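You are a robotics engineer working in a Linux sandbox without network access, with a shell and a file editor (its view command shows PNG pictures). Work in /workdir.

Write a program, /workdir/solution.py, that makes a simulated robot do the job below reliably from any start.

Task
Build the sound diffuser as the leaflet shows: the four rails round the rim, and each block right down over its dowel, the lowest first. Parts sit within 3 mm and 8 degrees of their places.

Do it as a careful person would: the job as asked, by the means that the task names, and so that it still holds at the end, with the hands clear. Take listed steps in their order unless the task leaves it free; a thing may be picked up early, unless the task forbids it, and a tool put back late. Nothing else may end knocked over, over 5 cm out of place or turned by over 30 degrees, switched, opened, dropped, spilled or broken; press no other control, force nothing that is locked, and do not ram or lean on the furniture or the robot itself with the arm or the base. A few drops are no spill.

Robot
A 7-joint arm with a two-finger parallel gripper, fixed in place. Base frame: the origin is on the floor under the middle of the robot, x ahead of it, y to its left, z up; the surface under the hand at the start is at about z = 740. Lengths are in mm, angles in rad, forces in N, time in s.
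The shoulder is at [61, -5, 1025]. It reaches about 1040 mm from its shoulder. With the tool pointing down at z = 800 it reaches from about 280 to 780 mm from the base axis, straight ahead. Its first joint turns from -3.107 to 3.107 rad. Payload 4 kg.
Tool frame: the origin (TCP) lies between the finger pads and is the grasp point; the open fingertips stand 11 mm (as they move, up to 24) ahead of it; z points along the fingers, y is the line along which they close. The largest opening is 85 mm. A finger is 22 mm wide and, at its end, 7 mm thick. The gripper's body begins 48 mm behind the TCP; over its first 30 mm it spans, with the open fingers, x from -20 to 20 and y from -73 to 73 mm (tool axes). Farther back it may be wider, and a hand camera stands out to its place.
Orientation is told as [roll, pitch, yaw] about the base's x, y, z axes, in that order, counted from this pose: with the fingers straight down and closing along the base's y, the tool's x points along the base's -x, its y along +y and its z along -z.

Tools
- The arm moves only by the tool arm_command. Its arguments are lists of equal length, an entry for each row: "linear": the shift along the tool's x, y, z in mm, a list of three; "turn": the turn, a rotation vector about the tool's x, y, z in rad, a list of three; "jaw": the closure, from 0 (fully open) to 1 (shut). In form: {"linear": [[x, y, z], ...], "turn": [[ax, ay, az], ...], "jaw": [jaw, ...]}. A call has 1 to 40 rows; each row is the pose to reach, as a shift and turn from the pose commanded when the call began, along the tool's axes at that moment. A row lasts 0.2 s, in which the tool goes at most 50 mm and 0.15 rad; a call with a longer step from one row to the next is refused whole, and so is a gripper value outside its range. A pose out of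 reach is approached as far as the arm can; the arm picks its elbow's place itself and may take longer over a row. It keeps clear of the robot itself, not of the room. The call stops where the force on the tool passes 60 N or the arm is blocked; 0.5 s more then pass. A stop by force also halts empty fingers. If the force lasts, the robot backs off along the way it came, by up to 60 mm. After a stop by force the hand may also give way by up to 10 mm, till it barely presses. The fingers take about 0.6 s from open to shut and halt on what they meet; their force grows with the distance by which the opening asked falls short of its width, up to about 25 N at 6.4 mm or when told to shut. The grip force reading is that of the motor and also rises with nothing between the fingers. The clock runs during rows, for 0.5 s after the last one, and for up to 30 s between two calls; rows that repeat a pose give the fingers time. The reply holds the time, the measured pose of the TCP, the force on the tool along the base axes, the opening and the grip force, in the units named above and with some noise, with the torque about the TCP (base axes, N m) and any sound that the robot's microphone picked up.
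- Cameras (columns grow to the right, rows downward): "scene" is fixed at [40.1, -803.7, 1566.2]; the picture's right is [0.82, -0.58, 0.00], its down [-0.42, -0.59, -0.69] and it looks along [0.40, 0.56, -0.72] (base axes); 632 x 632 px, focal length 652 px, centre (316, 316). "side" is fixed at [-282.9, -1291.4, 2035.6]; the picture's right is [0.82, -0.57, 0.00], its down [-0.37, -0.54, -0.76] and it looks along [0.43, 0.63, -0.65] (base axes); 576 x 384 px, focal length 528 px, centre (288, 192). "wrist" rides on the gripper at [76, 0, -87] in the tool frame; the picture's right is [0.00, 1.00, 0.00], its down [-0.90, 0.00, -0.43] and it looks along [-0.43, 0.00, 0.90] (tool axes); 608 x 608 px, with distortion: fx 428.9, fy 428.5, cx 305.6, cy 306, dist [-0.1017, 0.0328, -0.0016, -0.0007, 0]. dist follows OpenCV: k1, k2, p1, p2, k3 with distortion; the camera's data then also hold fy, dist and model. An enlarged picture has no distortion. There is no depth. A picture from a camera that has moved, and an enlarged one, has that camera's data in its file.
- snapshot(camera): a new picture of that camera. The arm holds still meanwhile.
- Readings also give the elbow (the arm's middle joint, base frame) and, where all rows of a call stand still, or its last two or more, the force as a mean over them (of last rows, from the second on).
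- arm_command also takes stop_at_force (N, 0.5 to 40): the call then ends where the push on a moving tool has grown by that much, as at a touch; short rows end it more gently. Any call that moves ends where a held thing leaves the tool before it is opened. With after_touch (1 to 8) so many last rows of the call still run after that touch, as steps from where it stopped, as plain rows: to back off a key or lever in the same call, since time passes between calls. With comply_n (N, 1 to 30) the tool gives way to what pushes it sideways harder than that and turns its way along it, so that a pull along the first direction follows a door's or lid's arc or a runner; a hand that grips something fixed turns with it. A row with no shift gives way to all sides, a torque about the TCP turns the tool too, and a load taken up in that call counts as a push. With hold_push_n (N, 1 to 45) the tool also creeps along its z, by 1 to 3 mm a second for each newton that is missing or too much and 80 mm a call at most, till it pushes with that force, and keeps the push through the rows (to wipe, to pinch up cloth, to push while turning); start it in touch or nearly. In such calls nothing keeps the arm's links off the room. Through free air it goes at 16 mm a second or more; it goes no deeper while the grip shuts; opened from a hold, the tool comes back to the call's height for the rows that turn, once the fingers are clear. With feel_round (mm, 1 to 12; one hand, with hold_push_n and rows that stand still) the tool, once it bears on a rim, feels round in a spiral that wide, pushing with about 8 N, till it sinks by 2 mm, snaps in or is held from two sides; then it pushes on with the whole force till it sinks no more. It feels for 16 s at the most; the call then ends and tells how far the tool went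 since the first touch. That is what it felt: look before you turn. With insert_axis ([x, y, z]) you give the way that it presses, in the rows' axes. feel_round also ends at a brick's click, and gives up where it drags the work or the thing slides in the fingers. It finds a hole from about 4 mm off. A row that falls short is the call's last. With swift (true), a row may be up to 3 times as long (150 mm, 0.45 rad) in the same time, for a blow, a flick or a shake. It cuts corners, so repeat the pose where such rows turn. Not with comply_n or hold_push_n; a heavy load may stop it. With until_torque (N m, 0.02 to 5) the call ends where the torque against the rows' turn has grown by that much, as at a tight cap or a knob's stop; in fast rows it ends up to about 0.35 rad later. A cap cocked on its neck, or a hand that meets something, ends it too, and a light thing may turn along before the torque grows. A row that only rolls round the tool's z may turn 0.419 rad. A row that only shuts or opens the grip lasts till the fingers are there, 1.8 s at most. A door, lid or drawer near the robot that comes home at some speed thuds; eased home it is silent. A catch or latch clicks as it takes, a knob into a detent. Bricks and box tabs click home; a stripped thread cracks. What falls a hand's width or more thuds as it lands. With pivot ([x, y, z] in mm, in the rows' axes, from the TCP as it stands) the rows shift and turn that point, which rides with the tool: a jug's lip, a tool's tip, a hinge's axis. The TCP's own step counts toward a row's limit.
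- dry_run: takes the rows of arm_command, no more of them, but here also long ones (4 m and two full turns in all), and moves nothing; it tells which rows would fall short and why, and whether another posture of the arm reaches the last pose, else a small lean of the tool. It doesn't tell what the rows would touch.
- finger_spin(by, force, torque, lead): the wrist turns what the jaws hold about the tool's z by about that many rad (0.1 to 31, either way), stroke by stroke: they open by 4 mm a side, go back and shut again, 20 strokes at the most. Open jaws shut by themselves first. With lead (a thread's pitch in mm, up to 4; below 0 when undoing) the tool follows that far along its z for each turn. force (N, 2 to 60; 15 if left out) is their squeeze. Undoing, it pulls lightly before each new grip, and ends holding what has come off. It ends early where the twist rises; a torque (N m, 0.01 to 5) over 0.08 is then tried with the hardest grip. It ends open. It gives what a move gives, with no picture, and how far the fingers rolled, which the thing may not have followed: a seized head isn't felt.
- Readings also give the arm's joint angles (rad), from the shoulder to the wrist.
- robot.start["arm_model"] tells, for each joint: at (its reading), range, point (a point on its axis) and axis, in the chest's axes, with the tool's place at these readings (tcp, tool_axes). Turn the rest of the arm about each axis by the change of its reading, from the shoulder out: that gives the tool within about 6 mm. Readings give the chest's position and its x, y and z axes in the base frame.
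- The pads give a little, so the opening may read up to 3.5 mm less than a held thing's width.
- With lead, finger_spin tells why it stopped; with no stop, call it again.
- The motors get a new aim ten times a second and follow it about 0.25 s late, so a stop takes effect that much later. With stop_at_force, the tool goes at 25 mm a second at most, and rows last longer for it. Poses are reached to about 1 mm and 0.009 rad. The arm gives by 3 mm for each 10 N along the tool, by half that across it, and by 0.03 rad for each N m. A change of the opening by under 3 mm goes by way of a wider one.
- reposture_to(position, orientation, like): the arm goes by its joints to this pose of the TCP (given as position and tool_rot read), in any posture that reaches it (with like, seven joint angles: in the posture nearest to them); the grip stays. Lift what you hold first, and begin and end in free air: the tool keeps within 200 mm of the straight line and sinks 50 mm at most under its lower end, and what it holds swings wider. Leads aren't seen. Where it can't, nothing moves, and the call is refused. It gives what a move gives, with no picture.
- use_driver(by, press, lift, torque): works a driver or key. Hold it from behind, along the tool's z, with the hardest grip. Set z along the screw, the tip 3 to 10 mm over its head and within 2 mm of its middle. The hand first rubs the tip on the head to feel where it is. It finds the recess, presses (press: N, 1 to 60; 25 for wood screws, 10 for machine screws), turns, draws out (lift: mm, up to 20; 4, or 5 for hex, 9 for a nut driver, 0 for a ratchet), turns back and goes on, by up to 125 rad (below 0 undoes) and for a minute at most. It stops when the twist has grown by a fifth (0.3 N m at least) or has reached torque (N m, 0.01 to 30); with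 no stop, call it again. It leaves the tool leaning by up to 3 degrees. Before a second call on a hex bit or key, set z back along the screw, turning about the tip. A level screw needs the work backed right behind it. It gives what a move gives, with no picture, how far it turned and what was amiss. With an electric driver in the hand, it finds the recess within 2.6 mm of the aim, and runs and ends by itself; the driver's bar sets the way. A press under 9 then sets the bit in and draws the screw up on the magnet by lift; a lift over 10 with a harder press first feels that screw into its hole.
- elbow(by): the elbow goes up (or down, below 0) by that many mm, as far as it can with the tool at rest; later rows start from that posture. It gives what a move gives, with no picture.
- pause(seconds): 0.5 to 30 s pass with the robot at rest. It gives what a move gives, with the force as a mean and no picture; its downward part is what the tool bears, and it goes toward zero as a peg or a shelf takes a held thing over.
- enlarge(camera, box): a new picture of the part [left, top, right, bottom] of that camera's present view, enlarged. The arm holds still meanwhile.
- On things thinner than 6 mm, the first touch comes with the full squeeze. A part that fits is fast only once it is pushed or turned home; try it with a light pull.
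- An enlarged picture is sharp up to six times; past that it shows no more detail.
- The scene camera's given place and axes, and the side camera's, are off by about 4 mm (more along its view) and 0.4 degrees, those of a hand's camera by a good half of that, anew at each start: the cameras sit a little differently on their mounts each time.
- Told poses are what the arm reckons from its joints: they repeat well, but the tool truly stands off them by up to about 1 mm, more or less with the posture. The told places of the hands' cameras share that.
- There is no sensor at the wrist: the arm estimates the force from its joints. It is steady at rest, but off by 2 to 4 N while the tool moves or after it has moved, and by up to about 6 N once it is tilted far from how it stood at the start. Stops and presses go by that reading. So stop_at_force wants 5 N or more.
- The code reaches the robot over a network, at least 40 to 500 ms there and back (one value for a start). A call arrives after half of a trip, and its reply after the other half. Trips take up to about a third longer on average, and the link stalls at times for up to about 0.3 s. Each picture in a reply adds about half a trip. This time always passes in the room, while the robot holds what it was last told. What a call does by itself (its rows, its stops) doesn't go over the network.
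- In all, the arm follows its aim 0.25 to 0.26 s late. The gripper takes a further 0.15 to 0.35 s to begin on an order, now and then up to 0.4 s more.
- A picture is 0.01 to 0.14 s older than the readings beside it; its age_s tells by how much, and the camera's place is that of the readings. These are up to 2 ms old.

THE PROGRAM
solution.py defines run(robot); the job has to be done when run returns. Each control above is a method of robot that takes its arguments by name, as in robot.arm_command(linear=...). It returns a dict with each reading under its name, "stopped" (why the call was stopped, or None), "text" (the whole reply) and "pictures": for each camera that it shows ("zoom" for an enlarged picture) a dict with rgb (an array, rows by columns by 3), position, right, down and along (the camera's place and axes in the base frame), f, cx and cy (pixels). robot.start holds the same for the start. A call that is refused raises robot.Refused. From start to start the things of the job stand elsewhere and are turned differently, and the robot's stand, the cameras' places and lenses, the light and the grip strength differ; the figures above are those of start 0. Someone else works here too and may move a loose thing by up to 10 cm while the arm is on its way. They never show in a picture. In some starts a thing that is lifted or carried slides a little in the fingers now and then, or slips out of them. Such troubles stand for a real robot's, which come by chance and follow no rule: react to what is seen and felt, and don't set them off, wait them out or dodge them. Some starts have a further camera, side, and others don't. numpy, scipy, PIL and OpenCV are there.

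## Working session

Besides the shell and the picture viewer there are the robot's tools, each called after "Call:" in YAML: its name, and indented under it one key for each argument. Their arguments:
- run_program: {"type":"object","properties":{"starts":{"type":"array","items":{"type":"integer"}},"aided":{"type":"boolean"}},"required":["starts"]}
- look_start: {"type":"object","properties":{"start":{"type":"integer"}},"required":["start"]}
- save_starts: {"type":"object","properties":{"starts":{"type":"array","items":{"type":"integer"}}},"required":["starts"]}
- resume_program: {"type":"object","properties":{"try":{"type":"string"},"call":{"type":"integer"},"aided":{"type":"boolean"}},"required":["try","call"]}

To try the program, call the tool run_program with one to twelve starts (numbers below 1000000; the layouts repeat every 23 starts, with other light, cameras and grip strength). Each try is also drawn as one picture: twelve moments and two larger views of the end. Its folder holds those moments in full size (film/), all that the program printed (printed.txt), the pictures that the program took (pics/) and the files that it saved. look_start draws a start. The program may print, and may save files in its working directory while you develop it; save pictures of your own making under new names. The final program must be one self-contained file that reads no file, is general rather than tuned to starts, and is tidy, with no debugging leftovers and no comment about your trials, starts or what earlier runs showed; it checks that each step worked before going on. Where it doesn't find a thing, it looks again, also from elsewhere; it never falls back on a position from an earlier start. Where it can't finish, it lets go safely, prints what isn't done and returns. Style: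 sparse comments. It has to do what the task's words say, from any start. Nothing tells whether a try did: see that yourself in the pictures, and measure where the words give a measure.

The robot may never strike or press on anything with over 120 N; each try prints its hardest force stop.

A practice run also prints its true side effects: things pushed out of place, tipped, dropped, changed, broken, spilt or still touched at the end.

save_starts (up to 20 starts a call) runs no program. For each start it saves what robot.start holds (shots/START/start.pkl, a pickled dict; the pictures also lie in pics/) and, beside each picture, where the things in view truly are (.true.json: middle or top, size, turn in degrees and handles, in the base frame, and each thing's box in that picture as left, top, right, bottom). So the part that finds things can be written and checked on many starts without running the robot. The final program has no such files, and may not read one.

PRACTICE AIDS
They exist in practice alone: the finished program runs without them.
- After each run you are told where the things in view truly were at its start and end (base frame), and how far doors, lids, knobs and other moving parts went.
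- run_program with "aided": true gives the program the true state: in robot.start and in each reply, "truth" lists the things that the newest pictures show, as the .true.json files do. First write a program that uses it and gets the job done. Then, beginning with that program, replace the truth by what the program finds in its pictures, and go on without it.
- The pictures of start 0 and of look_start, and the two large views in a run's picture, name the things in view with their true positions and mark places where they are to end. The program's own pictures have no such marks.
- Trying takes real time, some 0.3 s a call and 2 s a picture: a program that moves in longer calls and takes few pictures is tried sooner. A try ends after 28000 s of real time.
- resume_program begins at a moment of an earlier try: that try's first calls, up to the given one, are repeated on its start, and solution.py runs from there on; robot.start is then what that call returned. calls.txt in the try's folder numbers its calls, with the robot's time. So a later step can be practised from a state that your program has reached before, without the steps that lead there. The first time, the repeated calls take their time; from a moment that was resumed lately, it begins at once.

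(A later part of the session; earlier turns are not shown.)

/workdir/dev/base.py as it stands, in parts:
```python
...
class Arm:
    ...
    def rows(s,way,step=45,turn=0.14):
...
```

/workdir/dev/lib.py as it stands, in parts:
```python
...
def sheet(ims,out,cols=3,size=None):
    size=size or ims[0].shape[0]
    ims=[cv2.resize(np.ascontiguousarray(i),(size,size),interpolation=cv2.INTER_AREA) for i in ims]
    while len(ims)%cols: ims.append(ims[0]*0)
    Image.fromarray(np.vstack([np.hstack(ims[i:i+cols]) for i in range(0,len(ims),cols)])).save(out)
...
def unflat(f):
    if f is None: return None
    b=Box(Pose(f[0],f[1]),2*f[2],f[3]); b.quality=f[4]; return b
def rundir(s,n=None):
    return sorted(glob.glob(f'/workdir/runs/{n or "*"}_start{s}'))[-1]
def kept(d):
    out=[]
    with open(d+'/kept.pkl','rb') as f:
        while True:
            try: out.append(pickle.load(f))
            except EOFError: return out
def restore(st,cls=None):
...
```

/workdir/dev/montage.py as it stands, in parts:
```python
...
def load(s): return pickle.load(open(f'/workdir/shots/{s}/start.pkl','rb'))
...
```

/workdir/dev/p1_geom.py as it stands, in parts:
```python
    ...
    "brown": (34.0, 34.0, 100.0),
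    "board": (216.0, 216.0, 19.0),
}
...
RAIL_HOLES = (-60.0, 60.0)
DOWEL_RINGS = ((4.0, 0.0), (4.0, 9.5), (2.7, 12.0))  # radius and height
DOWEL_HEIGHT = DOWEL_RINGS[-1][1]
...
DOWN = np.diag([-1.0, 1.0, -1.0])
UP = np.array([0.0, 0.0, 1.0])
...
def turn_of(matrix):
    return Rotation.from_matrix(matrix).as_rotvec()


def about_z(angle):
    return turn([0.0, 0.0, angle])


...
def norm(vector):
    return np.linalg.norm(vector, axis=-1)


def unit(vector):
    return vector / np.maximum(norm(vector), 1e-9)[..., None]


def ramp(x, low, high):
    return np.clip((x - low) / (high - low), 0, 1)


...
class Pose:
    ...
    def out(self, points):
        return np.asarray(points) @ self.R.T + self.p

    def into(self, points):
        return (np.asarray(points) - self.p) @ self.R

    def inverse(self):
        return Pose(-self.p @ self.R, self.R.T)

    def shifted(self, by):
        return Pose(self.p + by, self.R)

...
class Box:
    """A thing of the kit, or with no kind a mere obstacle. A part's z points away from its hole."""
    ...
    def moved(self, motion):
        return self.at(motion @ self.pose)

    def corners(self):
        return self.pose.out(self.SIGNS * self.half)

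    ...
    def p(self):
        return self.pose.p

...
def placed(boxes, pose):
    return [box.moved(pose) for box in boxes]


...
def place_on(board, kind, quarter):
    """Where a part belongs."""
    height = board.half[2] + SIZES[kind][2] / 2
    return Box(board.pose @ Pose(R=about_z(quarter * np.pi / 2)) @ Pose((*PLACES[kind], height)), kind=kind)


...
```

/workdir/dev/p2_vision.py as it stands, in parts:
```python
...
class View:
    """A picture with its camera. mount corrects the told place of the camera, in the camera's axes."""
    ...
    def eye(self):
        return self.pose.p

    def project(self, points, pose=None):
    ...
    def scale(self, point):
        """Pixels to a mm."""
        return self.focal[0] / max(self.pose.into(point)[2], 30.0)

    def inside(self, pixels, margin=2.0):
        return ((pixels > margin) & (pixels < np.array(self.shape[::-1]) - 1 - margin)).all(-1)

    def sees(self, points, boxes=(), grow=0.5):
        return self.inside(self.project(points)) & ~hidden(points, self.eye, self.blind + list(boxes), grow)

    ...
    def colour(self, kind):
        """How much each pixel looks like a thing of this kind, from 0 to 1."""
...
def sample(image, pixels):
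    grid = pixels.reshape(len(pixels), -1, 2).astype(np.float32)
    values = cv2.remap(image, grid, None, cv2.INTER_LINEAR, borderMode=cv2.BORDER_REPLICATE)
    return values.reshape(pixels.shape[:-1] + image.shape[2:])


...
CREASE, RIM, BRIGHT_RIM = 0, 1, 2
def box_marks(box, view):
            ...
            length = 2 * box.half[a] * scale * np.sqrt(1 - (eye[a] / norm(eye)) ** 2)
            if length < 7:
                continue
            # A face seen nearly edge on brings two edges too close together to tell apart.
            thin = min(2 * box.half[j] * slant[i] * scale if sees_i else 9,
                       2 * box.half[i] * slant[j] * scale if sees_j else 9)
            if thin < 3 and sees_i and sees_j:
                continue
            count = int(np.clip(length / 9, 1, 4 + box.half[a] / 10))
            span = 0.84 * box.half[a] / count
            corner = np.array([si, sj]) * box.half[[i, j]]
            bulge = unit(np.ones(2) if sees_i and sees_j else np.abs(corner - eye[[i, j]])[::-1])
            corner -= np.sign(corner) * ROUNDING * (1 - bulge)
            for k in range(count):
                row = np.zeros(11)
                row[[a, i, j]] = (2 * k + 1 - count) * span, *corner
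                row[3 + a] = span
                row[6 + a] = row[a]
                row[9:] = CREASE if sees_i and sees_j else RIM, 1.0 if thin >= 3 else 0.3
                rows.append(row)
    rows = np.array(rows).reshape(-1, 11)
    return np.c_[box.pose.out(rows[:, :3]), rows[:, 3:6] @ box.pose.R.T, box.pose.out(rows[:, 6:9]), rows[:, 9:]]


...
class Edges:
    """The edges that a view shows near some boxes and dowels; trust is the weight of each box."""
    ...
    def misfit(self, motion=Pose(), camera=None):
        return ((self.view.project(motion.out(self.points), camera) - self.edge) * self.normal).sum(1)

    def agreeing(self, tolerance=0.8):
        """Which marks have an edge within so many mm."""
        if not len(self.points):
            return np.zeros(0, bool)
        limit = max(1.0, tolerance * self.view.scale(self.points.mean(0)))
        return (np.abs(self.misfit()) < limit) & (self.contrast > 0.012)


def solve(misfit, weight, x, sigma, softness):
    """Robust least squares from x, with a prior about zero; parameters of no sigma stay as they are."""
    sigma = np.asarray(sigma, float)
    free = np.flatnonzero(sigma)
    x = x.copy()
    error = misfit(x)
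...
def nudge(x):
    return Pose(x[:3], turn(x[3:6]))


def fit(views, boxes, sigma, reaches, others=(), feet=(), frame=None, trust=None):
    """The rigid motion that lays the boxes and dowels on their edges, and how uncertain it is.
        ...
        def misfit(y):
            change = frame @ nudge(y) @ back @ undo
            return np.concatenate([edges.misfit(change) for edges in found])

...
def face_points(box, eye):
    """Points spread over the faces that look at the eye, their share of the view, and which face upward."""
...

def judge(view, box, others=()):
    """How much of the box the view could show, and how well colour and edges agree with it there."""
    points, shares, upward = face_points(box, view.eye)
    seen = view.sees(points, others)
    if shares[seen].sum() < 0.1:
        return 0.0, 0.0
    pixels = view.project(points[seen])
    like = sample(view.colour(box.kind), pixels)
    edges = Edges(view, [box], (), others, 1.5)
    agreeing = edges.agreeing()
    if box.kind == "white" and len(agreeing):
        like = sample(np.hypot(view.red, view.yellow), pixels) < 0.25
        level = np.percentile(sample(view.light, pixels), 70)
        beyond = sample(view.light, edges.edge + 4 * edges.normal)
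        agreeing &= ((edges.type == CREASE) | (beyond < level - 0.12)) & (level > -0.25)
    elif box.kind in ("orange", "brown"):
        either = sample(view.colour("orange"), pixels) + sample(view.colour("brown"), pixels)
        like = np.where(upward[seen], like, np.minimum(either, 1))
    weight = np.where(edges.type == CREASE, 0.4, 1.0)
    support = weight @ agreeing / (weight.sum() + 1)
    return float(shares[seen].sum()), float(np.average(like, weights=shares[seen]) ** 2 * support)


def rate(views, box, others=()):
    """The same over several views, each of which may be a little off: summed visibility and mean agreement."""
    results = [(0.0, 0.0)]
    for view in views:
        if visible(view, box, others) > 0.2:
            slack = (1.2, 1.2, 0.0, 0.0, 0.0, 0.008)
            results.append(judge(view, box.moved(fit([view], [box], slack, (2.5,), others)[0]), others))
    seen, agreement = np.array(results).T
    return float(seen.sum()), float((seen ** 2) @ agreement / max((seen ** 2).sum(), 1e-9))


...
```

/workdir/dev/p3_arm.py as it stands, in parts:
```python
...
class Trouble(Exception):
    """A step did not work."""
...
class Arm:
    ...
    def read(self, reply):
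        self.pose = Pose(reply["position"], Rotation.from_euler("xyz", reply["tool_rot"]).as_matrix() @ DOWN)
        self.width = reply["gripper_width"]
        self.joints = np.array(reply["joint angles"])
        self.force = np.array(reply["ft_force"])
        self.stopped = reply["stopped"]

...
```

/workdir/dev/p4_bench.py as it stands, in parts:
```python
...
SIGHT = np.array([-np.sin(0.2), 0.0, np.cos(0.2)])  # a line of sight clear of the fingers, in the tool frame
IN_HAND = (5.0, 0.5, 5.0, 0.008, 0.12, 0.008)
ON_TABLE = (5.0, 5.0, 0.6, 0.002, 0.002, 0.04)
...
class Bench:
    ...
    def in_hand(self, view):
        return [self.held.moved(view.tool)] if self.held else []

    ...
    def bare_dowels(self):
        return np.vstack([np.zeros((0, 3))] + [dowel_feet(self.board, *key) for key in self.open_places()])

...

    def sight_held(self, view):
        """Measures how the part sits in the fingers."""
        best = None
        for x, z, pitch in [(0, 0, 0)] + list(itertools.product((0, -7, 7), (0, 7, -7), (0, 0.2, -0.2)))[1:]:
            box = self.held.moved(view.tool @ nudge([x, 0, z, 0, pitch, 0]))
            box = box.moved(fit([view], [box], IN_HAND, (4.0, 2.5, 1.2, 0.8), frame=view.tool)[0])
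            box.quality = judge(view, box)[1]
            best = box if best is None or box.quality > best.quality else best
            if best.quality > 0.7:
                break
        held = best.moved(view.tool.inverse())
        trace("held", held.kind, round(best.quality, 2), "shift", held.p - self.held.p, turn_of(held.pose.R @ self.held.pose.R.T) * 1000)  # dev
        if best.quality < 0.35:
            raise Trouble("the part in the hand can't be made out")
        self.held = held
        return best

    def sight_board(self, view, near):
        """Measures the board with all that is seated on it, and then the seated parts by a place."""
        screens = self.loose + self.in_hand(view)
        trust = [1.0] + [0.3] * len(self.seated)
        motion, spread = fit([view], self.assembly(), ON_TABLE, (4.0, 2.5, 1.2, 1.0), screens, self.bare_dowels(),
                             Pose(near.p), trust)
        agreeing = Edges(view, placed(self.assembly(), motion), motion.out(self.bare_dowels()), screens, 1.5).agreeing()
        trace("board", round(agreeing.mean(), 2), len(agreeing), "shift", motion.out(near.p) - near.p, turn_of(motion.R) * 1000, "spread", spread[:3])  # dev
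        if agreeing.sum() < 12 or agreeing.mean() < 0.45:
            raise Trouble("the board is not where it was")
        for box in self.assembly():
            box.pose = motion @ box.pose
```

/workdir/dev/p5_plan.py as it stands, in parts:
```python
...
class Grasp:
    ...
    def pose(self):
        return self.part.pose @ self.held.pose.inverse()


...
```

View /workdir/view/m1.png

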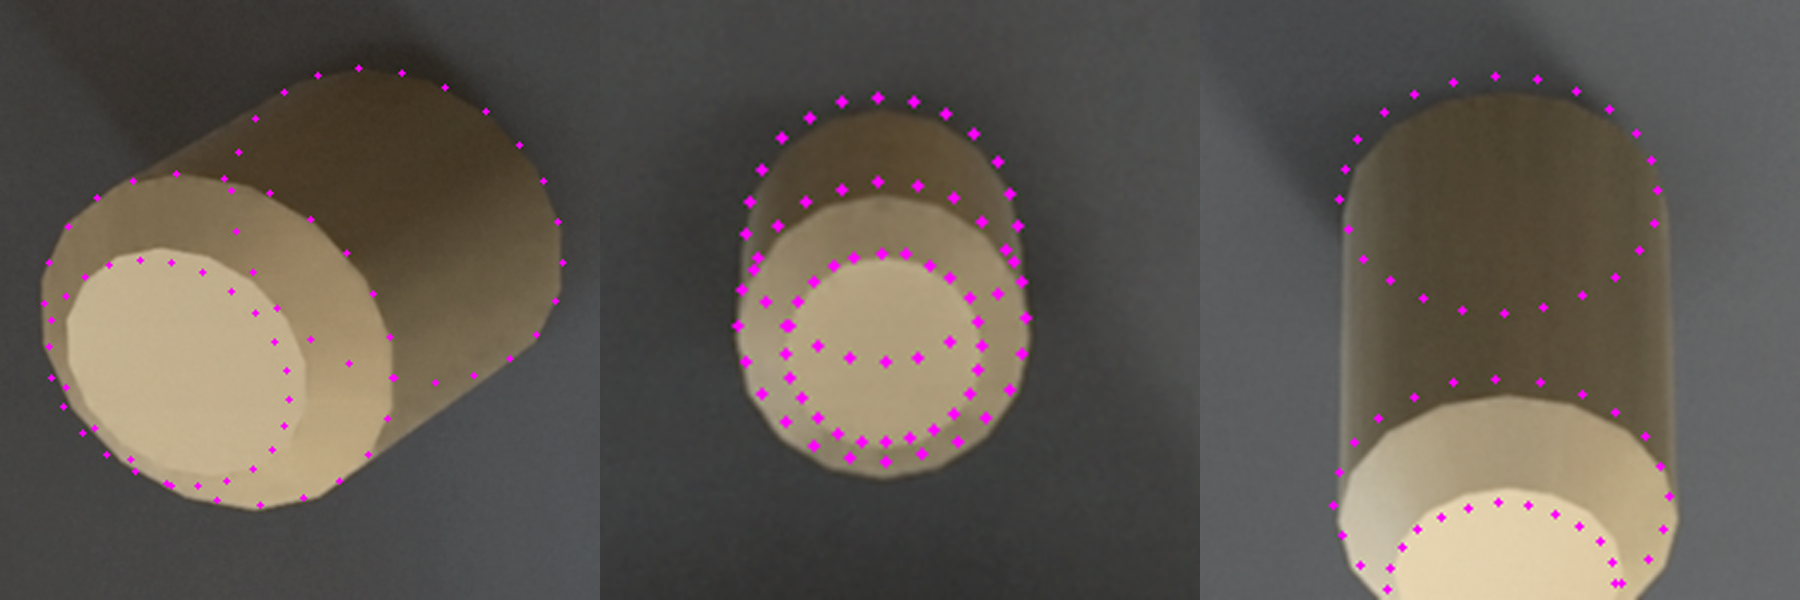

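```bash
cd /workdir; cat > dev/t10.py <<'E'
exec(open('/workdir/dev/lib.py').read())
from scipy.optimize import least_squares
K=kept(rundir(9,'009')); n,_=restore(dict(K[47],picture=None))
L=pickle.load(open(rundir(9,'011')+'/z.pkl','rb'))
V=[View(p,n.mount,34) for (p,_,_) in L]
F=n.bare_dowels()
def ring(f,r,z,a): return f+np.c_[r*np.cos(a),r*np.sin(a),z+0*a]
x=np.array([0,0,0,3.95,9.5,2.75,10.8])
for it in range(4):
  obs=[]
  for i in (1,3,4):
    v=V[i]
    for f in F:
      if not v.sees(f[None]+UP*5,[n.held.moved(v.tool)])[0]: continue
      a=np.linspace(0,2*np.pi,48,endpoint=False); out=np.c_[np.cos(a),np.sin(a),0*a]
      toward=out@unit((v.eye-f)*[1,1,0])
      for k,sel in enumerate((toward>.3,toward>.0,toward>0)):
        if k==1: sel=np.abs(toward)<2 if i==4 else toward>-.1
        r,z=[(x[3],0),(x[3],x[4]),(x[5],x[6])][k]
        aa=a[sel]; P=ring(f+x[:3],r,z,aa); q=v.project(P); t=unit(v.project(ring(f+x[:3],r,z,aa+.01))-q); nn=t[:,::-1]*[1,-1]
        off=np.arange(-24,25)/2*(1 if it<2 else .4)
        pr=sample(cv2.GaussianBlur(v.rgb,(0,0),1),q[:,None]+off[:,None]*nn[:,None]); g=norm(np.gradient(pr,axis=1))
        e=q+off[g.argmax(1)][:,None]*nn; ok=v.inside(e,4)&(g.max(1)>.6*(1 if it<2 else .4))
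        obs.append((v,f,k,aa[ok],e[ok],nn[ok]))
  def res(x):
    return np.concatenate([((v.project(ring(f+x[:3],*[(x[3],0),(x[3],x[4]),(x[5],x[6])][k],aa))-e)*nn).sum(1) for v,f,k,aa,e,nn in obs])
  s=least_squares(res,x,loss='cauchy',f_scale=1.0); x=s.x; print(x,np.median(abs(s.fun)),len(s.fun))
E
python3 dev/t10.py; python3 - <<'E'
import json
for t in json.load(open('/workdir/shots/9/pics/000_scene.true.json'))['things'][:7]: print({k:v for k,v in t.items() if k!='box'})
E
```

```text
[ 0.09 -0.22  0.61  3.99  9.48  2.71 11.05] 0.6190440053864028 325
[ 0.08 -0.21  0.59  3.99  9.47  2.75 11.11] 0.5644291389593726 323
[ 0.09 -0.21  0.6   3.99  9.47  2.73 11.09] 0.5945570100480304 323
[ 0.09 -0.21  0.59  3.99  9.46  2.72 11.08] 0.5863696607253094 323
{'name': 'dowel board', 'centre': [490.0, 84.0, 755.0], 'size': [216.0, 216.0, 31.0], 'yaw': -2.0, 'tilt': 0, 'foot_top_z': [740.0, 771.0]}
{'name': 'frame rail', 'centre': [696.0, -376.0, 751.0], 'size': [194.0, 20.0, 22.0], 'yaw': -1.0, 'tilt': 0, 'foot_top_z': [740.0, 762.0]}
{'name': 'frame rail', 'centre': [481.0, -351.0, 751.0], 'size': [194.0, 20.0, 22.0], 'yaw': 11.0, 'tilt': 0, 'foot_top_z': [740.0, 762.0]}
{'name': 'frame rail', 'centre': [508.0, 463.0, 751.0], 'size': [194.0, 20.0, 22.0], 'yaw': 8.0, 'tilt': 0, 'foot_top_z': [740.0, 762.0]}
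{'name': 'frame rail', 'centre': [535.0, 582.0, 751.0], 'size': [194.0, 20.0, 22.0], 'yaw': -146.0, 'tilt': 0, 'foot_top_z': [740.0, 762.0]}
{'name': 'white block', 'centre': [548.0, -66.0, 752.0], 'size': [34.0, 34.0, 25.0], 'yaw': -85.0, 'tilt': 0, 'foot_top_z': [740.0, 765.0]}
{'name': 'white block', 'centre': [364.0, -126.0, 752.0], 'size': [34.0, 34.0, 25.0], 'yaw': -84.0, 'tilt': 0, 'foot_top_z': [740.0, 765.0]}
```

```bash
cd /workdir; sed -i 's/"board": (216.0, 216.0, 19.0)/"board": (216.0, 216.0, 20.0)/; s/(2.7, 12.0))/(2.7, 11.0))/' dev/p1_geom.py; cat > dev/t10.py <<'E'
exec(open('/workdir/dev/lib.py').read())
from scipy.optimize import least_squares
for s,run in ((9,'009'),(16,'009')):
  K=kept(rundir(s,run)); rows=[]
  idx=[i for i,k in enumerate(K) if k['seated'] and k['picture'] is not None and k['board'] is not None]
  for i in idx:
    b,v=restore(K[i])
    if norm((v.eye-b.board.p)[:2])>200 or v.eye[2]>1030: continue
    n,_=restore(dict(K[i+1],picture=None))
    if n.held and b.held: b.held=n.held
    b.board=Box(b.board.pose.shifted(.5*UP),kind='board')
    rails=[place_on(b.board,*k) for k in b.seated]
    oth=b.loose+b.in_hand(v)
    m,sp=fit([v],[],(3,3,2,.003,.003,.02),(2.5,1.2,1,1),oth+rails+[b.board],b.bare_dowels(),Pose(b.board.p))
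    e=Edges(v,[],m.out(b.bare_dowels()),oth+rails,1.0)
    if e.agreeing().sum()<40: continue
    bd=b.board.moved(m); rails=placed(rails,m)
    e=Edges(v,[bd]+rails,(),oth,1.5); g=e.weight>.6
    rows.append((i,v,bd,e.points[g],e.normal[g],e.edge[g],e.type[g],rails))
  # params: board half, board bottom, rail: dlen, dwid, dheight, per rail dx dy dyaw
  def res(x,show=False):
    out=[]
    for i,v,bd,P,N,E,T,rails in rows:
        Lc=bd.pose.into(P); Q=Lc.copy(); isr=np.zeros(len(P),bool)
        for q in range(4):
            pl=place_on(bd,'rail',q); l=pl.pose.into(P); m=(np.abs(l)<pl.half+.01).all(1)&(Lc[:,2]>10.05)
            l=l*(1+x[2:5]/2/pl.half)+[0,0,x[4]/2]; d=x[5+3*q:8+3*q]
            l=l@about_z(d[2]/100).T+[d[0],d[1],0]; Q[m]=bd.pose.into(pl.pose.out(l))[m]; isr|=m
        Q[~isr,:2]*=1+x[0]/216; Q[~isr&(Lc[:,2]<0),2]-=x[1]
        out.append(((v.project(bd.pose.out(Q))-E)*N).sum(1)*np.where(T==RIM,1,.4))
    return np.concatenate(out+[x[5:]*.3])
  r=least_squares(res,np.zeros(17),loss='cauchy',f_scale=.4)
  print(s,len(rows),len(r.fun),np.median(abs(res(np.zeros(17)))),np.median(abs(r.fun)),'board',r.x[:2],'rail',r.x[2:5],r.x[5:].reshape(4,3).round(2).tolist())
E
python3 dev/t10.py
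```

```text
9 20 632 0.6063032545579008 0.12954871850407285 board [   0.1  -142.69] rail [0.3  0.06 0.07] [[0.0, 0.03, 0.59], [-0.03, -0.52, 0.08], [0.14, 0.23, 0.03], [0.46, -0.17, -0.25]]
16 7 181 0.6363544251763902 0.1443643377797564 board [ -0.23 -24.05] rail [-0.06  0.19 -0.46] [[-0.0, 0.0, 0.0], [0.23, 0.29, -0.05], [0.1, 0.01, 0.23], [0.0, 0.0, 0.0]]
```

```bash
cd /workdir; python3 - <<'E'
s=open('dev/p2_vision.py').read()
s=s.replace("row[9:] = CREASE if sees_i and sees_j else RIM, 1.0 if thin >= 3 else 0.3","row[9:] = (CREASE, 0.25) if sees_i and sees_j else (RIM, 1.0 if thin >= 3 else 0.3)")
open('dev/p2_vision.py','w').write(s)
E
cat > dev/t11.py <<'E'
exec(open('/workdir/dev/lib.py').read())
for s,run in ((9,'009'),(16,'009')):
  K=kept(rundir(s,run)); first=None
  for i,k in enumerate(K):
    if k['held'] is None: first=None; continue
    if k['picture'] is None: continue
    b,v=restore(k)
    if first is None: first=b.held; print('grasp',first.kind,first.p,turn_of(first.pose.R@DOWN))
    box=first.moved(v.tool)
    m,sp=fit([v],[box],IN_HAND,(6,4.0,2.5,1.2,.8),frame=v.tool); box=box.moved(m)
    e=Edges(v,[box],(),[],1.0); h=box.moved(v.tool.inverse())
    print('  ',s,i,h.p-first.p,turn_of(h.pose.R@first.pose.R.T)*1000,'sp',sp[[0,2]],round(sp[4]*1000,1),'agree',e.agreeing(.4).sum(),len(e.points),'judge %.2f'%judge(v,box)[1])
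E
python3 dev/t11.py
```

```text
grasp rail [-25.    -0.    19.32] [-0.   -0.   -3.14]
   9 17 [0.46 0.1  0.03] [-0.89 -2.22 -2.55] sp [0.17 0.4 ] 7.1 agree 27 27 judge 0.96
   9 18 [ 0.44 -0.08  0.28] [0.04 6.37 0.86] sp [0.17 0.41] 7.5 agree 26 27 judge 0.88
   9 19 [ 0.43 -0.05  0.13] [-0.2   7.83  1.  ] sp [0.17 0.41] 7.5 agree 24 27 judge 0.92
grasp rail [-25.     0.    19.32] [0. 0. 0.]
   9 23 [0.85 0.12 0.02] [-0.67 -0.   -1.67] sp [0.18 0.43] 7.8 agree 27 27 judge 0.96
   9 24 [ 0.89  0.   -0.5 ] [ 0.21 -3.84 -0.17] sp [0.18 0.39] 7.4 agree 27 27 judge 0.96
   9 25 [ 0.87  0.04 -0.65] [-0.52 -5.65 -0.65] sp [0.2 0.4] 8.2 agree 24 27 judge 0.96
grasp rail [-55.     0.    19.32] [ 0.  0. -0.]
   9 29 [1.06 0.13 0.4 ] [ 0.45  2.93 -1.37] sp [0.15 0.42] 5.3 agree 26 26 judge 0.96
   9 30 [1.11 0.07 0.49] [ 0.03  7.18 -0.59] sp [0.15 0.41] 5.3 agree 26 26 judge 0.96
   9 31 [1.16 0.03 0.13] [ 1.52  6.19 -0.41] sp [0.15 0.4 ] 5.3 agree 26 26 judge 0.96
grasp rail [-25.83   0.    15.44] [ 0.39 -0.   -3.12]
   9 35 [-0.06  0.46  2.76] [ 1.31 39.81 -8.33] sp [0.42 0.65] 17.0 agree 14 14 judge 0.93
   9 36 [-0.22  0.47  3.39] [ 1.73 52.25 -8.14] sp [0.4  0.66] 16.9 agree 14 14 judge 0.93
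   9 37 [1.15 0.15 0.1 ] [ 0.18 -2.09 -3.24] sp [0.49 0.68] 17.6 agree 13 14 judge 0.93
   9 38 [-0.2   0.44  3.51] [ 1.6  53.53 -7.39] sp [0.4  0.66] 16.9 agree 14 14 judge 0.93
   9 39 [1.17 0.12 0.22] [ 0.18  3.02 -2.56] sp [0.48 0.68] 17.6 agree 13 14 judge 0.93
   9 40 [0.31 0.11 0.01] [ 1.12  4.64 -1.99] sp [0.44 0.62] 16.4 agree 14 15 judge 0.94
   9 41 [ 0.72  0.11 -0.11] [-0.24 -3.48 -1.67] sp [0.45 0.62] 16.4 agree 13 14 judge 0.93
grasp white [ 0.    0.   16.84] [0.   0.   3.14]
   9 45 [-0.19  0.05 -0.05] [  2.48 -12.68   0.66] sp [0.17 0.18] 7.0 agree 24 25 judge 0.78
   9 46 [-0.25  0.06 -0.04] [3.14 2.72 1.05] sp [0.16 0.18] 6.8 agree 23 25 judge 0.94
   9 47 [-0.24  0.07 -0.01] [ 1.78 -4.8  -0.49] sp [0.15 0.17] 5.7 agree 25 25 judge 0.60
   9 48 [-0.31  0.07  0.02] [2.15 4.92 0.24] sp [0.16 0.17] 6.9 agree 23 25 judge 0.96
   9 49 [-0.18  0.05 -0.06] [ 1.76 -8.02  0.08] sp [0.14 0.17] 5.5 agree 25 25 judge 0.47
   9 50 [-0.3   0.06  0.01] [2.79 4.78 0.21] sp [0.16 0.18] 6.8 agree 23 25 judge 0.96
   9 51 [-0.16  0.05 -0.06] [ 1.49 -9.2  -0.32] sp [0.18 0.18] 7.6 agree 25 25 judge 0.96
   9 52 [-0.29  0.12  0.05] [ 5.33  1.74 -0.79] sp [0.17 0.17] 7.1 agree 28 30 judge 0.96
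   9 53 [-0.2   0.07 -0.05] [ 2.22 -7.94 -0.19] sp [0.14 0.17] 5.5 agree 25 25 judge 0.49
   9 54 [-0.28  0.07 -0.01] [2.83 4.76 0.64] sp [0.16 0.17] 6.7 agree 23 25 judge 0.96
   9 55 [-0.21  0.05  0.04] [  2.7  -13.48  -0.39] sp [0.15 0.18] 5.7 agree 25 25 judge 0.96
   9 56 [-0.23  0.05  0.05] [  2.69 -11.84  -0.31] sp [0.15 0.18] 5.8 agree 25 25 judge 0.96
grasp rail [-25.    -0.    19.32] [0. 0. 0.]
   16 17 [ 0.68 -0.04  0.99] [-0.21 -6.48  0.88] sp [0.15 0.34] 6.2 agree 29 29 judge 0.96
   16 18 [ 0.69 -0.05  0.49] [ 0.73 -5.56  1.77] sp [0.15 0.39] 6.5 agree 29 29 judge 0.96
   16 19 [ 0.65 -0.14  1.26] [2.24 7.04 2.8 ] sp [0.17 0.36] 6.9 agree 28 28 judge 0.96
grasp rail [-25.     0.    19.32] [ 0.  0. -0.]
   16 23 [0.4  0.09 0.73] [-0.22 10.   -1.18] sp [0.18 0.34] 7.1 agree 27 29 judge 0.95
   16 24 [0.53 0.   0.23] [ 0.98 -1.85 -0.5 ] sp [0.16 0.34] 6.6 agree 26 29 judge 0.93
   16 25 [ 0.53 -0.05  0.25] [ 1.6  -6.87  0.55] sp [0.15 0.34] 6.2 agree 28 29 judge 0.96
grasp rail [-25.     0.    19.32] [0.   0.   3.14]
   16 29 [0.06 0.13 3.02] [-7.61 34.1  -1.71] sp [0.09 0.41] 4.1 agree 33 34 judge 0.96
   16 30 [0.08 0.01 2.44] [-0.07 35.34 -0.26] sp [0.08 0.35] 3.9 agree 31 34 judge 0.96
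   16 31 [0.07 0.02 2.44] [-0.23 36.27 -0.41] sp [0.08 0.33] 4.0 agree 32 34 judge 0.96
grasp rail [-4.31  0.   23.22] [ 0.78  0.   -3.04]
   16 40 [1.93 0.06 2.78] [ -1.31 -28.     0.82] sp [0.95 0.69] 14.1 agree 17 17 judge 0.94
grasp rail [-25.     0.    19.32] [-0.   -0.   -3.14]
   16 43 [ 1.16 -0.66 36.3 ] [  2.64 -51.96  -3.  ] sp [0.44 0.97] 18.8 agree 11 13 judge 0.86
```

```bash
cd /workdir; cat > dev/t12.py <<'E'
exec(open('/workdir/dev/lib.py').read())
ims=[]
for s,run,ids in ((9,'009',(35,37,38)),(16,'009',(40,29,43))):
  K=kept(rundir(s,run))
  for i in ids:
    j=i
    while K[j-1]['held'] is not None: j-=1
    first=unflat(K[j]['held']); b,v=restore(K[i])
    box=first.moved(v.tool)
    m,sp=fit([v],[box],IN_HAND,(6,4.0,2.5,1.2,.8),frame=v.tool); box=box.moved(m)
    e=Edges(v,[box],(),[],1.0)
    im=v.rgb.astype(np.uint8).copy()
    for q in v.project(box.corners()): cv2.circle(im,tuple(np.int32(q+.5)),2,(255,0,255),-1)
    for q in e.edge: cv2.circle(im,tuple(np.int32(q+.5)),2,(0,255,0),-1)
    ims.append(im)
sheet(ims,'/workdir/view/m1.png',3,608)
E
python3 dev/t12.py
```

```text
(no output)
```

View /workdir/view/m1.png

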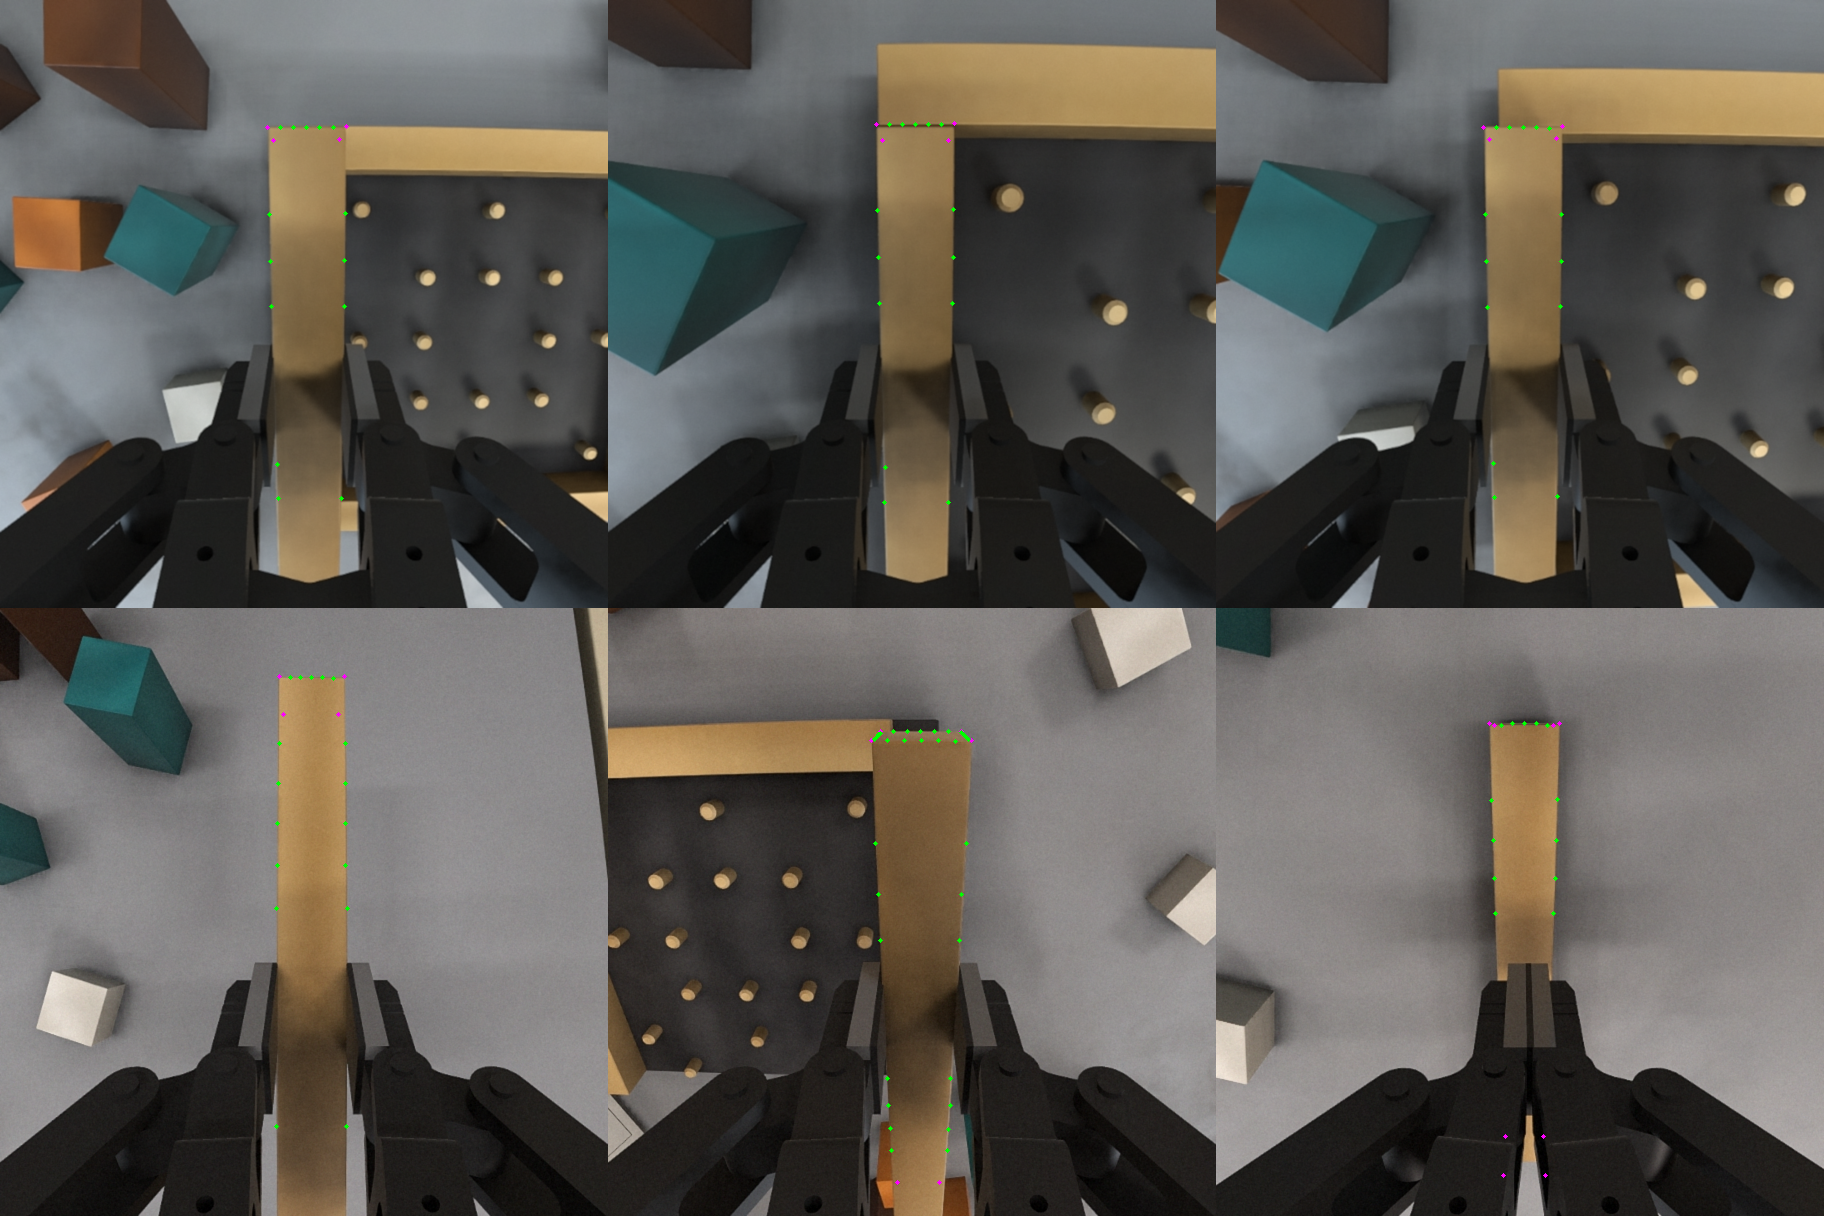

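```bash
cd /workdir; sed -i 's|count = int(np.clip(length / 9, 1, 4 + box.half\[a\] / 10))|count = int(np.clip(length / 9, 1, 4 + box.half[a] / 3))|' dev/p2_vision.py; python3 dev/t11.py | grep -v "9 [45][0-9]"; cat > dev/t12.py <<'E'
exec(open('/workdir/dev/lib.py').read())
K=kept(rundir(9,'009'))
for i in (35,38,40):
    first=unflat(K[35]['held']); b,v=restore(K[i])
    box=first.moved(v.tool)
    box=box.moved(fit([v],[box],(2,.5,.3,.008,.002,.008),(2.5,1.2,.8),frame=v.tool)[0])
    e=Edges(v,[box],(),[],1.0); L=box.pose.into(e.points)
    print(i,[(int(p[0]),int(p[1]),round(m,1)) for p,m in zip(L,e.misfit())])
E
python3 dev/t12.py | sed 's/np.float64//g'
```

```text
grasp rail [-25.    -0.    19.32] [-0.   -0.   -3.14]
   9 17 [ 0.47  0.1  -0.03] [-0.87 -3.39 -2.58] sp [0.13 0.24] 5.3 agree 52 52 judge 0.97
   9 18 [ 0.43 -0.06  0.32] [ 0.31 11.    0.95] sp [0.14 0.24] 5.5 agree 51 53 judge 0.92
grasp rail [-25.     0.    19.32] [0. 0. 0.]
   9 23 [0.84 0.16 0.34] [-0.67  5.77 -2.34] sp [0.15 0.25] 5.8 agree 53 53 judge 0.98
   9 24 [ 0.9   0.01 -0.59] [ 0.32 -4.18 -0.14] sp [0.14 0.24] 5.6 agree 50 50 judge 0.98
   9 25 [ 0.89  0.03 -0.78] [ 0.07 -8.27 -0.63] sp [0.14 0.24] 5.6 agree 47 50 judge 0.98
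grasp rail [-55.     0.    19.32] [ 0.  0. -0.]
   9 29 [1.04 0.08 0.48] [ 2.49  2.9  -0.7 ] sp [0.11 0.28] 4.4 agree 43 44 judge 0.98
   9 30 [1.07 0.05 0.63] [ 1.25  7.17 -0.28] sp [0.11 0.28] 4.4 agree 44 44 judge 0.98
   9 31 [1.15 0.02 0.13] [ 2.59  5.68 -0.24] sp [0.11 0.27] 4.4 agree 44 44 judge 0.98
grasp rail [-25.83   0.    15.44] [ 0.39 -0.   -3.12]
   9 35 [-0.03  0.49  2.42] [ 1.58 36.78 -8.87] sp [0.23 0.33] 9.2 agree 40 40 judge 0.98
   9 36 [ 0.34  0.15 -0.19] [ 1.72 -3.34 -3.37] sp [0.27 0.36] 10.0 agree 34 36 judge 0.97
   9 37 [1.19 0.15 0.03] [ 0.09 -5.09 -3.31] sp [0.25 0.33] 8.9 agree 36 38 judge 0.97
   9 38 [ 0.37  0.13 -0.2 ] [ 1.51 -3.64 -2.65] sp [0.27 0.36] 10.0 agree 34 36 judge 0.97
   9 39 [1.19 0.13 0.17] [ 0.12  1.1  -2.55] sp [0.25 0.33] 8.9 agree 36 38 judge 0.97
grasp white [ 0.    0.   16.84] [0.   0.   3.14]
grasp rail [-25.    -0.    19.32] [0. 0. 0.]
   16 18 [ 0.69 -0.06  0.67] [ 0.62 -4.6   1.73] sp [0.12 0.22] 4.7 agree 58 59 judge 0.96
grasp rail [-25.     0.    19.32] [ 0.  0. -0.]
   16 23 [0.41 0.08 0.79] [-0.09  9.98 -1.22] sp [0.13 0.2 ] 4.6 agree 57 58 judge 0.95
   16 24 [0.54 0.01 0.21] [ 0.98 -1.8  -0.57] sp [0.12 0.2 ] 4.5 agree 55 58 judge 0.96
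   16 25 [ 0.52 -0.05  0.27] [ 1.81 -4.1   0.67] sp [0.11 0.2 ] 4.3 agree 58 59 judge 0.94
grasp rail [-25.     0.    19.32] [0.   0.   3.14]
   16 29 [0.07 0.16 3.34] [-13.35  26.58  -3.01] sp [0.09 0.21] 3.7 agree 66 67 judge 0.97
   16 30 [0.08 0.02 2.47] [-0.99 35.87 -0.48] sp [0.07 0.2 ] 3.1 agree 59 67 judge 0.98
   16 31 [0.07 0.03 2.52] [-0.95 36.95 -0.52] sp [0.07 0.19] 3.1 agree 62 67 judge 0.98
grasp rail [-4.31  0.   23.22] [ 0.78  0.   -3.04]
   16 40 [1.99 0.07 3.12] [ -2.22 -28.17   0.48] sp [0.48 0.37] 6.9 agree 50 50 judge 0.98
grasp rail [-25.     0.    19.32] [-0.   -0.   -3.14]
   16 43 [ 1.27 -0.76 37.15] [  2.01 -51.39  -1.3 ] sp [0.28 0.84] 25.2 agree 29 31 judge 0.89
35 [(-15, -9, (0.2)), (-11, -9, (0.7)), (-6, -9, (0.4)), (-2, -9, (0.3)), (38, -9, (0.1)), (43, -9, (0.2)), (47, -9, (0.2)), (52, -9, (0.3)), (56, -9, (0.0)), (61, -9, (-0.0)), (65, -9, (-0.0)), (70, -9, (-0.1)), (74, -9, (-0.2)), (79, -9, (-0.3)), (-15, 9, (1.1)), (-11, 9, (1.2)), (-6, 9, (1.1)), (-2, 9, (1.1)), (2, 9, (1.2)), (6, 9, (1.4)), (38, 9, (-0.5)), (43, 9, (-0.3)), (47, 9, (-0.2)), (52, 9, (-0.0)), (56, 9, (0.0)), (61, 9, (-0.0)), (65, 9, (-0.0)), (70, 9, (-0.1)), (74, 9, (0.1)), (79, 9, (0.3)), (96, -7, (0.1)), (96, -4, (-0.0)), (96, -1, (-0.0)), (96, 1, (0.1)), (96, 4, (-0.0)), (96, 6, (-0.1))]
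38 [(-15, -9, (-0.1)), (-11, -9, (-0.0)), (-6, -9, (0.0)), (-2, -9, (-0.2)), (2, -9, (0.0)), (38, -9, (-0.1)), (43, -9, (0.1)), (47, -9, (0.2)), (52, -9, (0.1)), (56, -9, (0.0)), (61, -9, (0.1)), (65, -9, (0.0)), (70, -9, (-0.0)), (74, -9, (-0.1)), (79, -9, (-0.1)), (-15, 9, (-0.2)), (-11, 9, (-0.2)), (-6, 9, (-0.2)), (-2, 9, (2.2)), (2, 9, (2.2)), (38, 9, (-0.0)), (43, 9, (0.0)), (47, 9, (0.1)), (52, 9, (0.1)), (56, 9, (0.1)), (61, 9, (0.1)), (65, 9, (0.0)), (70, 9, (-0.1)), (74, 9, (-0.2)), (79, 9, (-0.1)), (96, -6, (0.5)), (96, -4, (0.2)), (96, -1, (-0.0)), (96, 1, (-0.1)), (96, 4, (-0.1)), (96, 6, (-0.9))]
40 [(-15, -9, (-0.1)), (-11, -9, (-0.1)), (-6, -9, (0.1)), (-2, -9, (0.0)), (2, -9, (-0.0)), (38, -9, (-0.1)), (43, -9, (0.1)), (47, -9, (0.1)), (52, -9, (0.0)), (56, -9, (-0.0)), (61, -9, (-0.0)), (65, -9, (0.0)), (70, -9, (-0.1)), (74, -9, (-0.1)), (79, -9, (-0.1)), (-15, 9, (-0.0)), (-11, 9, (-0.0)), (-6, 9, (-0.1)), (-2, 9, (2.3)), (2, 9, (2.3)), (38, 9, (-0.0)), (43, 9, (-0.0)), (47, 9, (0.1)), (52, 9, (0.1)), (56, 9, (0.1)), (61, 9, (0.0)), (65, 9, (-0.0)), (70, 9, (-0.2)), (74, 9, (-0.2)), (79, 9, (-0.2)), (96, -7, (0.4)), (96, -4, (0.2)), (96, -1, (-0.2)), (96, 1, (-0.1)), (96, 4, (0.1)), (96, 6, (-1.0))]
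```

```bash
cd /workdir; python3 - <<'E'
s=open('dev/p2_vision.py').read()
s=s.replace('''    def agreeing(self, tolerance=0.8):
        """Which marks have an edge within so many mm."""
        if not len(self.points):
            return np.zeros(0, bool)
        limit = max(1.0, tolerance * self.view.scale(self.points.mean(0)))
        return (np.abs(self.misfit()) < limit) & (self.contrast > 0.012)
''','''    def agreeing(self, tolerance=0.8):
        """Which marks have an edge within so many mm."""
        if not len(self.points):
            return np.zeros(0, bool)
        limit = max(1.0, tolerance * self.view.scale(self.points.mean(0)))
        return (np.abs(self.misfit()) < limit) & (self.contrast > 0.012)

    def sharpness(self):
        """The share of the outline that lies on an edge to a fraction of a pixel."""
        rim = self.type != CREASE
        close = np.exp(-0.5 * (self.misfit() / 0.6) ** 2) * (self.contrast > 0.012)
        return float(close[rim].sum() / (rim.sum() + 1))
''')
open('dev/p2_vision.py','w').write(s)
s=open('dev/p4_bench.py').read()
old=s[s.index("    def sight_held"):s.index("    def sight_board")]
new='''    def sight_held(self, view):
        """Measures how the part sits in the fingers; it is taken to have slid only where that fits clearly better."""
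        def settle(shift, sigma, reaches):
            box = self.held.moved(view.tool @ nudge(shift))
            box = box.moved(fit([view], [box], sigma, reaches, frame=view.tool)[0])
            box.quality = Edges(view, [box], (), (), 1.0).sharpness() * likeness(view, box)
            return box

        best = settle(np.zeros(6), HELD_FAST, (1.5, 0.8))
        needed = best.quality + 0.15
        for x, z, pitch in itertools.product((0, -7, 7), (0, 7, -7), (0, 0.2, -0.2)):
            if best.quality > 0.72:
                break
            box = settle([x, 0, z, 0, pitch, 0], HELD_LOOSELY, (4.0, 2.5, 1.2, 0.8))
            if box.quality > max(needed, best.quality):
                best = box
        held = best.moved(view.tool.inverse())
        trace("held", held.kind, round(needed - 0.15, 2), round(best.quality, 2), "shift", held.p - self.held.p, turn_of(held.pose.R @ self.held.pose.R.T) * 1000)  # dev
        if best.quality < 0.3:
            raise Trouble("the part in the hand can't be made out")
        self.held = held
        return best

'''
s=s.replace(old,new).replace("IN_HAND = (5.0, 0.5, 5.0, 0.008, 0.12, 0.008)","HELD_FAST = (1.5, 0.3, 0.5, 0.005, 0.003, 0.005)\nHELD_LOOSELY = (5.0, 0.5, 5.0, 0.008, 0.12, 0.008)")
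open('dev/p4_bench.py','w').write(s)
s=open('dev/p2_vision.py').read()
old=s[s.index("def judge("):s.index("def rate(")]
new='''def likeness(view, box, others=()):
    """How well the colour agrees where the view shows the box."""
    points, shares, upward = face_points(box, view.eye)
    seen = view.sees(points, others)
    if not seen.any():
        return 0.0
    pixels = view.project(points[seen])
    like = sample(view.colour(box.kind), pixels)
    if box.kind == "white":
        like = sample(ramp(np.hypot(view.red, view.yellow), 0.45, 0.25), pixels)
    elif box.kind in ("orange", "brown"):
        either = sample(view.colour("orange"), pixels) + sample(view.colour("brown"), pixels)
        like = np.where(upward[seen], like, np.minimum(either, 1))
    return float(np.average(like, weights=shares[seen] + 1e-9))


def judge(view, box, others=()):
    """How much of the box the view could show, and how well colour and edges agree with it there."""
    points, shares, _ = face_points(box, view.eye)
    seen = view.sees(points, others)
    if shares[seen].sum() < 0.1:
        return 0.0, 0.0
    edges = Edges(view, [box], (), others, 1.5)
    agreeing = edges.agreeing()
    if box.kind == "white" and len(agreeing):
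        level = np.percentile(sample(view.light, view.project(points[seen])), 70)
        beyond = sample(view.light, edges.edge + 4 * edges.normal)
        agreeing &= ((edges.type == CREASE) | (beyond < level - 0.12)) & (level > -0.25)
    weight = np.where(edges.type == CREASE, 0.4, 1.0)
    return float(shares[seen].sum()), likeness(view, box, others) ** 2 * float(weight @ agreeing / (weight.sum() + 1))


'''
s=s.replace(old,new); open('dev/p2_vision.py','w').write(s)
E
cat > dev/t11.py <<'E'
exec(open('/workdir/dev/lib.py').read())
def trace(*a): print('    ',s,i,*a)
for s,run in ((9,'009'),(16,'009')):
  K=kept(rundir(s,run)); cur=None
  for i,k in enumerate(K):
    if k['held'] is None: cur=None; continue
    if k['picture'] is None: continue
    b,v=restore(k)
    if cur is None: print('grasp')
    else: b.held=cur
    try: b.sight_held(v)
    except Trouble as e: print(e)
    cur=b.held
E
python3 dev/t11.py
```

```text
grasp
     9 17 held rail 0.95 0.95 shift [0.46 0.1  0.06] [-0.43 -0.77 -2.61]
     9 18 held rail 0.9 0.9 shift [-0.   -0.15 -0.04] [0.29 2.5  3.5 ]
     9 19 held rail 0.86 0.86 shift [-0.02  0.    0.01] [-0.1  2.   0.2]
grasp
     9 23 held rail 0.86 0.86 shift [0.85 0.14 0.1 ] [-0.4   0.82 -2.15]
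     9 24 held rail 0.92 0.92 shift [ 0.03 -0.13 -0.44] [ 0.24 -0.85  2.  ]
     9 25 held rail 0.87 0.87 shift [-0.02  0.02 -0.16] [-0.31 -1.5  -0.44]
grasp
     9 29 held rail 0.91 0.91 shift [1.05 0.09 0.27] [ 1.44  0.83 -0.79]
     9 30 held rail 0.91 0.91 shift [ 0.01 -0.06  0.06] [0.42 1.38 0.67]
     9 31 held rail 0.93 0.93 shift [ 0.06 -0.02 -0.24] [ 1.01  0.85 -0.07]
grasp
     9 35 held rail 0.8 0.8 shift [0.35 0.31 0.26] [ 1.03  0.71 -6.09]
     9 36 held rail 0.88 0.88 shift [-0.05 -0.15 -0.2 ] [ 0.14 -0.16  2.35]
     9 37 held rail 0.91 0.91 shift [ 0.17 -0.01  0.01] [-0.15 -0.41  0.55]
     9 38 held rail 0.86 0.86 shift [-0.14 -0.01 -0.06] [ 0.38 -0.11  0.2 ]
     9 39 held rail 0.91 0.91 shift [ 0.2  -0.03 -0.05] [-0.38  0.07  0.62]
     9 40 held rail 0.88 0.88 shift [-0.18 -0.01 -0.09] [0.27 0.26 0.23]
     9 41 held rail 0.91 0.91 shift [ 0.32 -0.02  0.12] [-0.41 -0.15  0.74]
grasp
     9 45 held white 0.91 0.91 shift [-0.22  0.07 -0.06] [ 1.93 -0.32 -0.34]
     9 46 held white 0.93 0.93 shift [-0.03  0.    0.04] [1.04 0.34 0.76]
     9 47 held white 0.91 0.91 shift [ 0.   -0.01  0.02] [ 0.24 -1.39  0.01]
     9 48 held white 0.94 0.94 shift [-0.05  0.01  0.04] [ 0.33  0.55 -0.26]
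     9 49 held white 0.91 0.91 shift [ 0.09 -0.02 -0.07] [-0.09 -2.08  0.62]
     9 50 held white 0.94 0.94 shift [-0.09  0.01  0.07] [ 0.73  0.76 -0.29]
     9 51 held white 0.93 0.93 shift [ 0.11 -0.02 -0.09] [-0.2  -0.78  0.77]
     9 52 held white 0.94 0.94 shift [-0.04  0.02  0.03] [0.52 0.77 0.22]
     9 53 held white 0.91 0.91 shift [ 0.02 -0.01 -0.02] [-0.11 -1.99  0.26]
     9 54 held white 0.94 0.94 shift [-0.07  0.01  0.05] [ 0.35  0.63 -0.3 ]
     9 55 held white 0.93 0.93 shift [ 0.06 -0.03  0.  ] [ 0.42 -1.92  0.19]
     9 56 held white 0.94 0.94 shift [-0.   -0.    0.01] [ 0.24 -1.61  0.  ]
grasp
     16 17 held rail 0.93 0.93 shift [ 0.66 -0.05  1.  ] [ 0.03 -1.75  0.87]
     16 18 held rail 0.83 0.83 shift [ 0.02 -0.02 -0.18] [ 0.23 -0.54  0.97]
     16 19 held rail 0.89 0.89 shift [-0.01 -0.05  0.13] [1.01 3.15 1.06]
grasp
     16 23 held rail 0.85 0.85 shift [0.46 0.07 0.46] [-0.12  2.26 -1.09]
     16 24 held rail 0.9 0.9 shift [ 0.07 -0.05 -0.14] [ 0.49 -1.17  0.43]
     16 25 held rail 0.92 0.92 shift [-0.02 -0.06  0.05] [ 0.8  -1.53  1.27]
grasp
     16 29 held rail 0.7 0.7 shift [0.2  0.02 2.2 ] [-1.07  3.46 -3.24]
     16 30 held rail 0.65 0.83 shift [-0.12  0.    0.27] [-0.29 32.41  2.7 ]
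     16 31 held rail 0.89 0.89 shift [-0.01  0.01  0.04] [ 0.03  0.47 -0.  ]
grasp
     16 40 held rail 0.78 0.78 shift [0.58 0.08 0.88] [-1.39 -0.63  1.79]
grasp
     16 43 held rail 0.13 0.78 shift [-1.47 -0.73 36.57] [  1.98 -60.04  -1.66]
```

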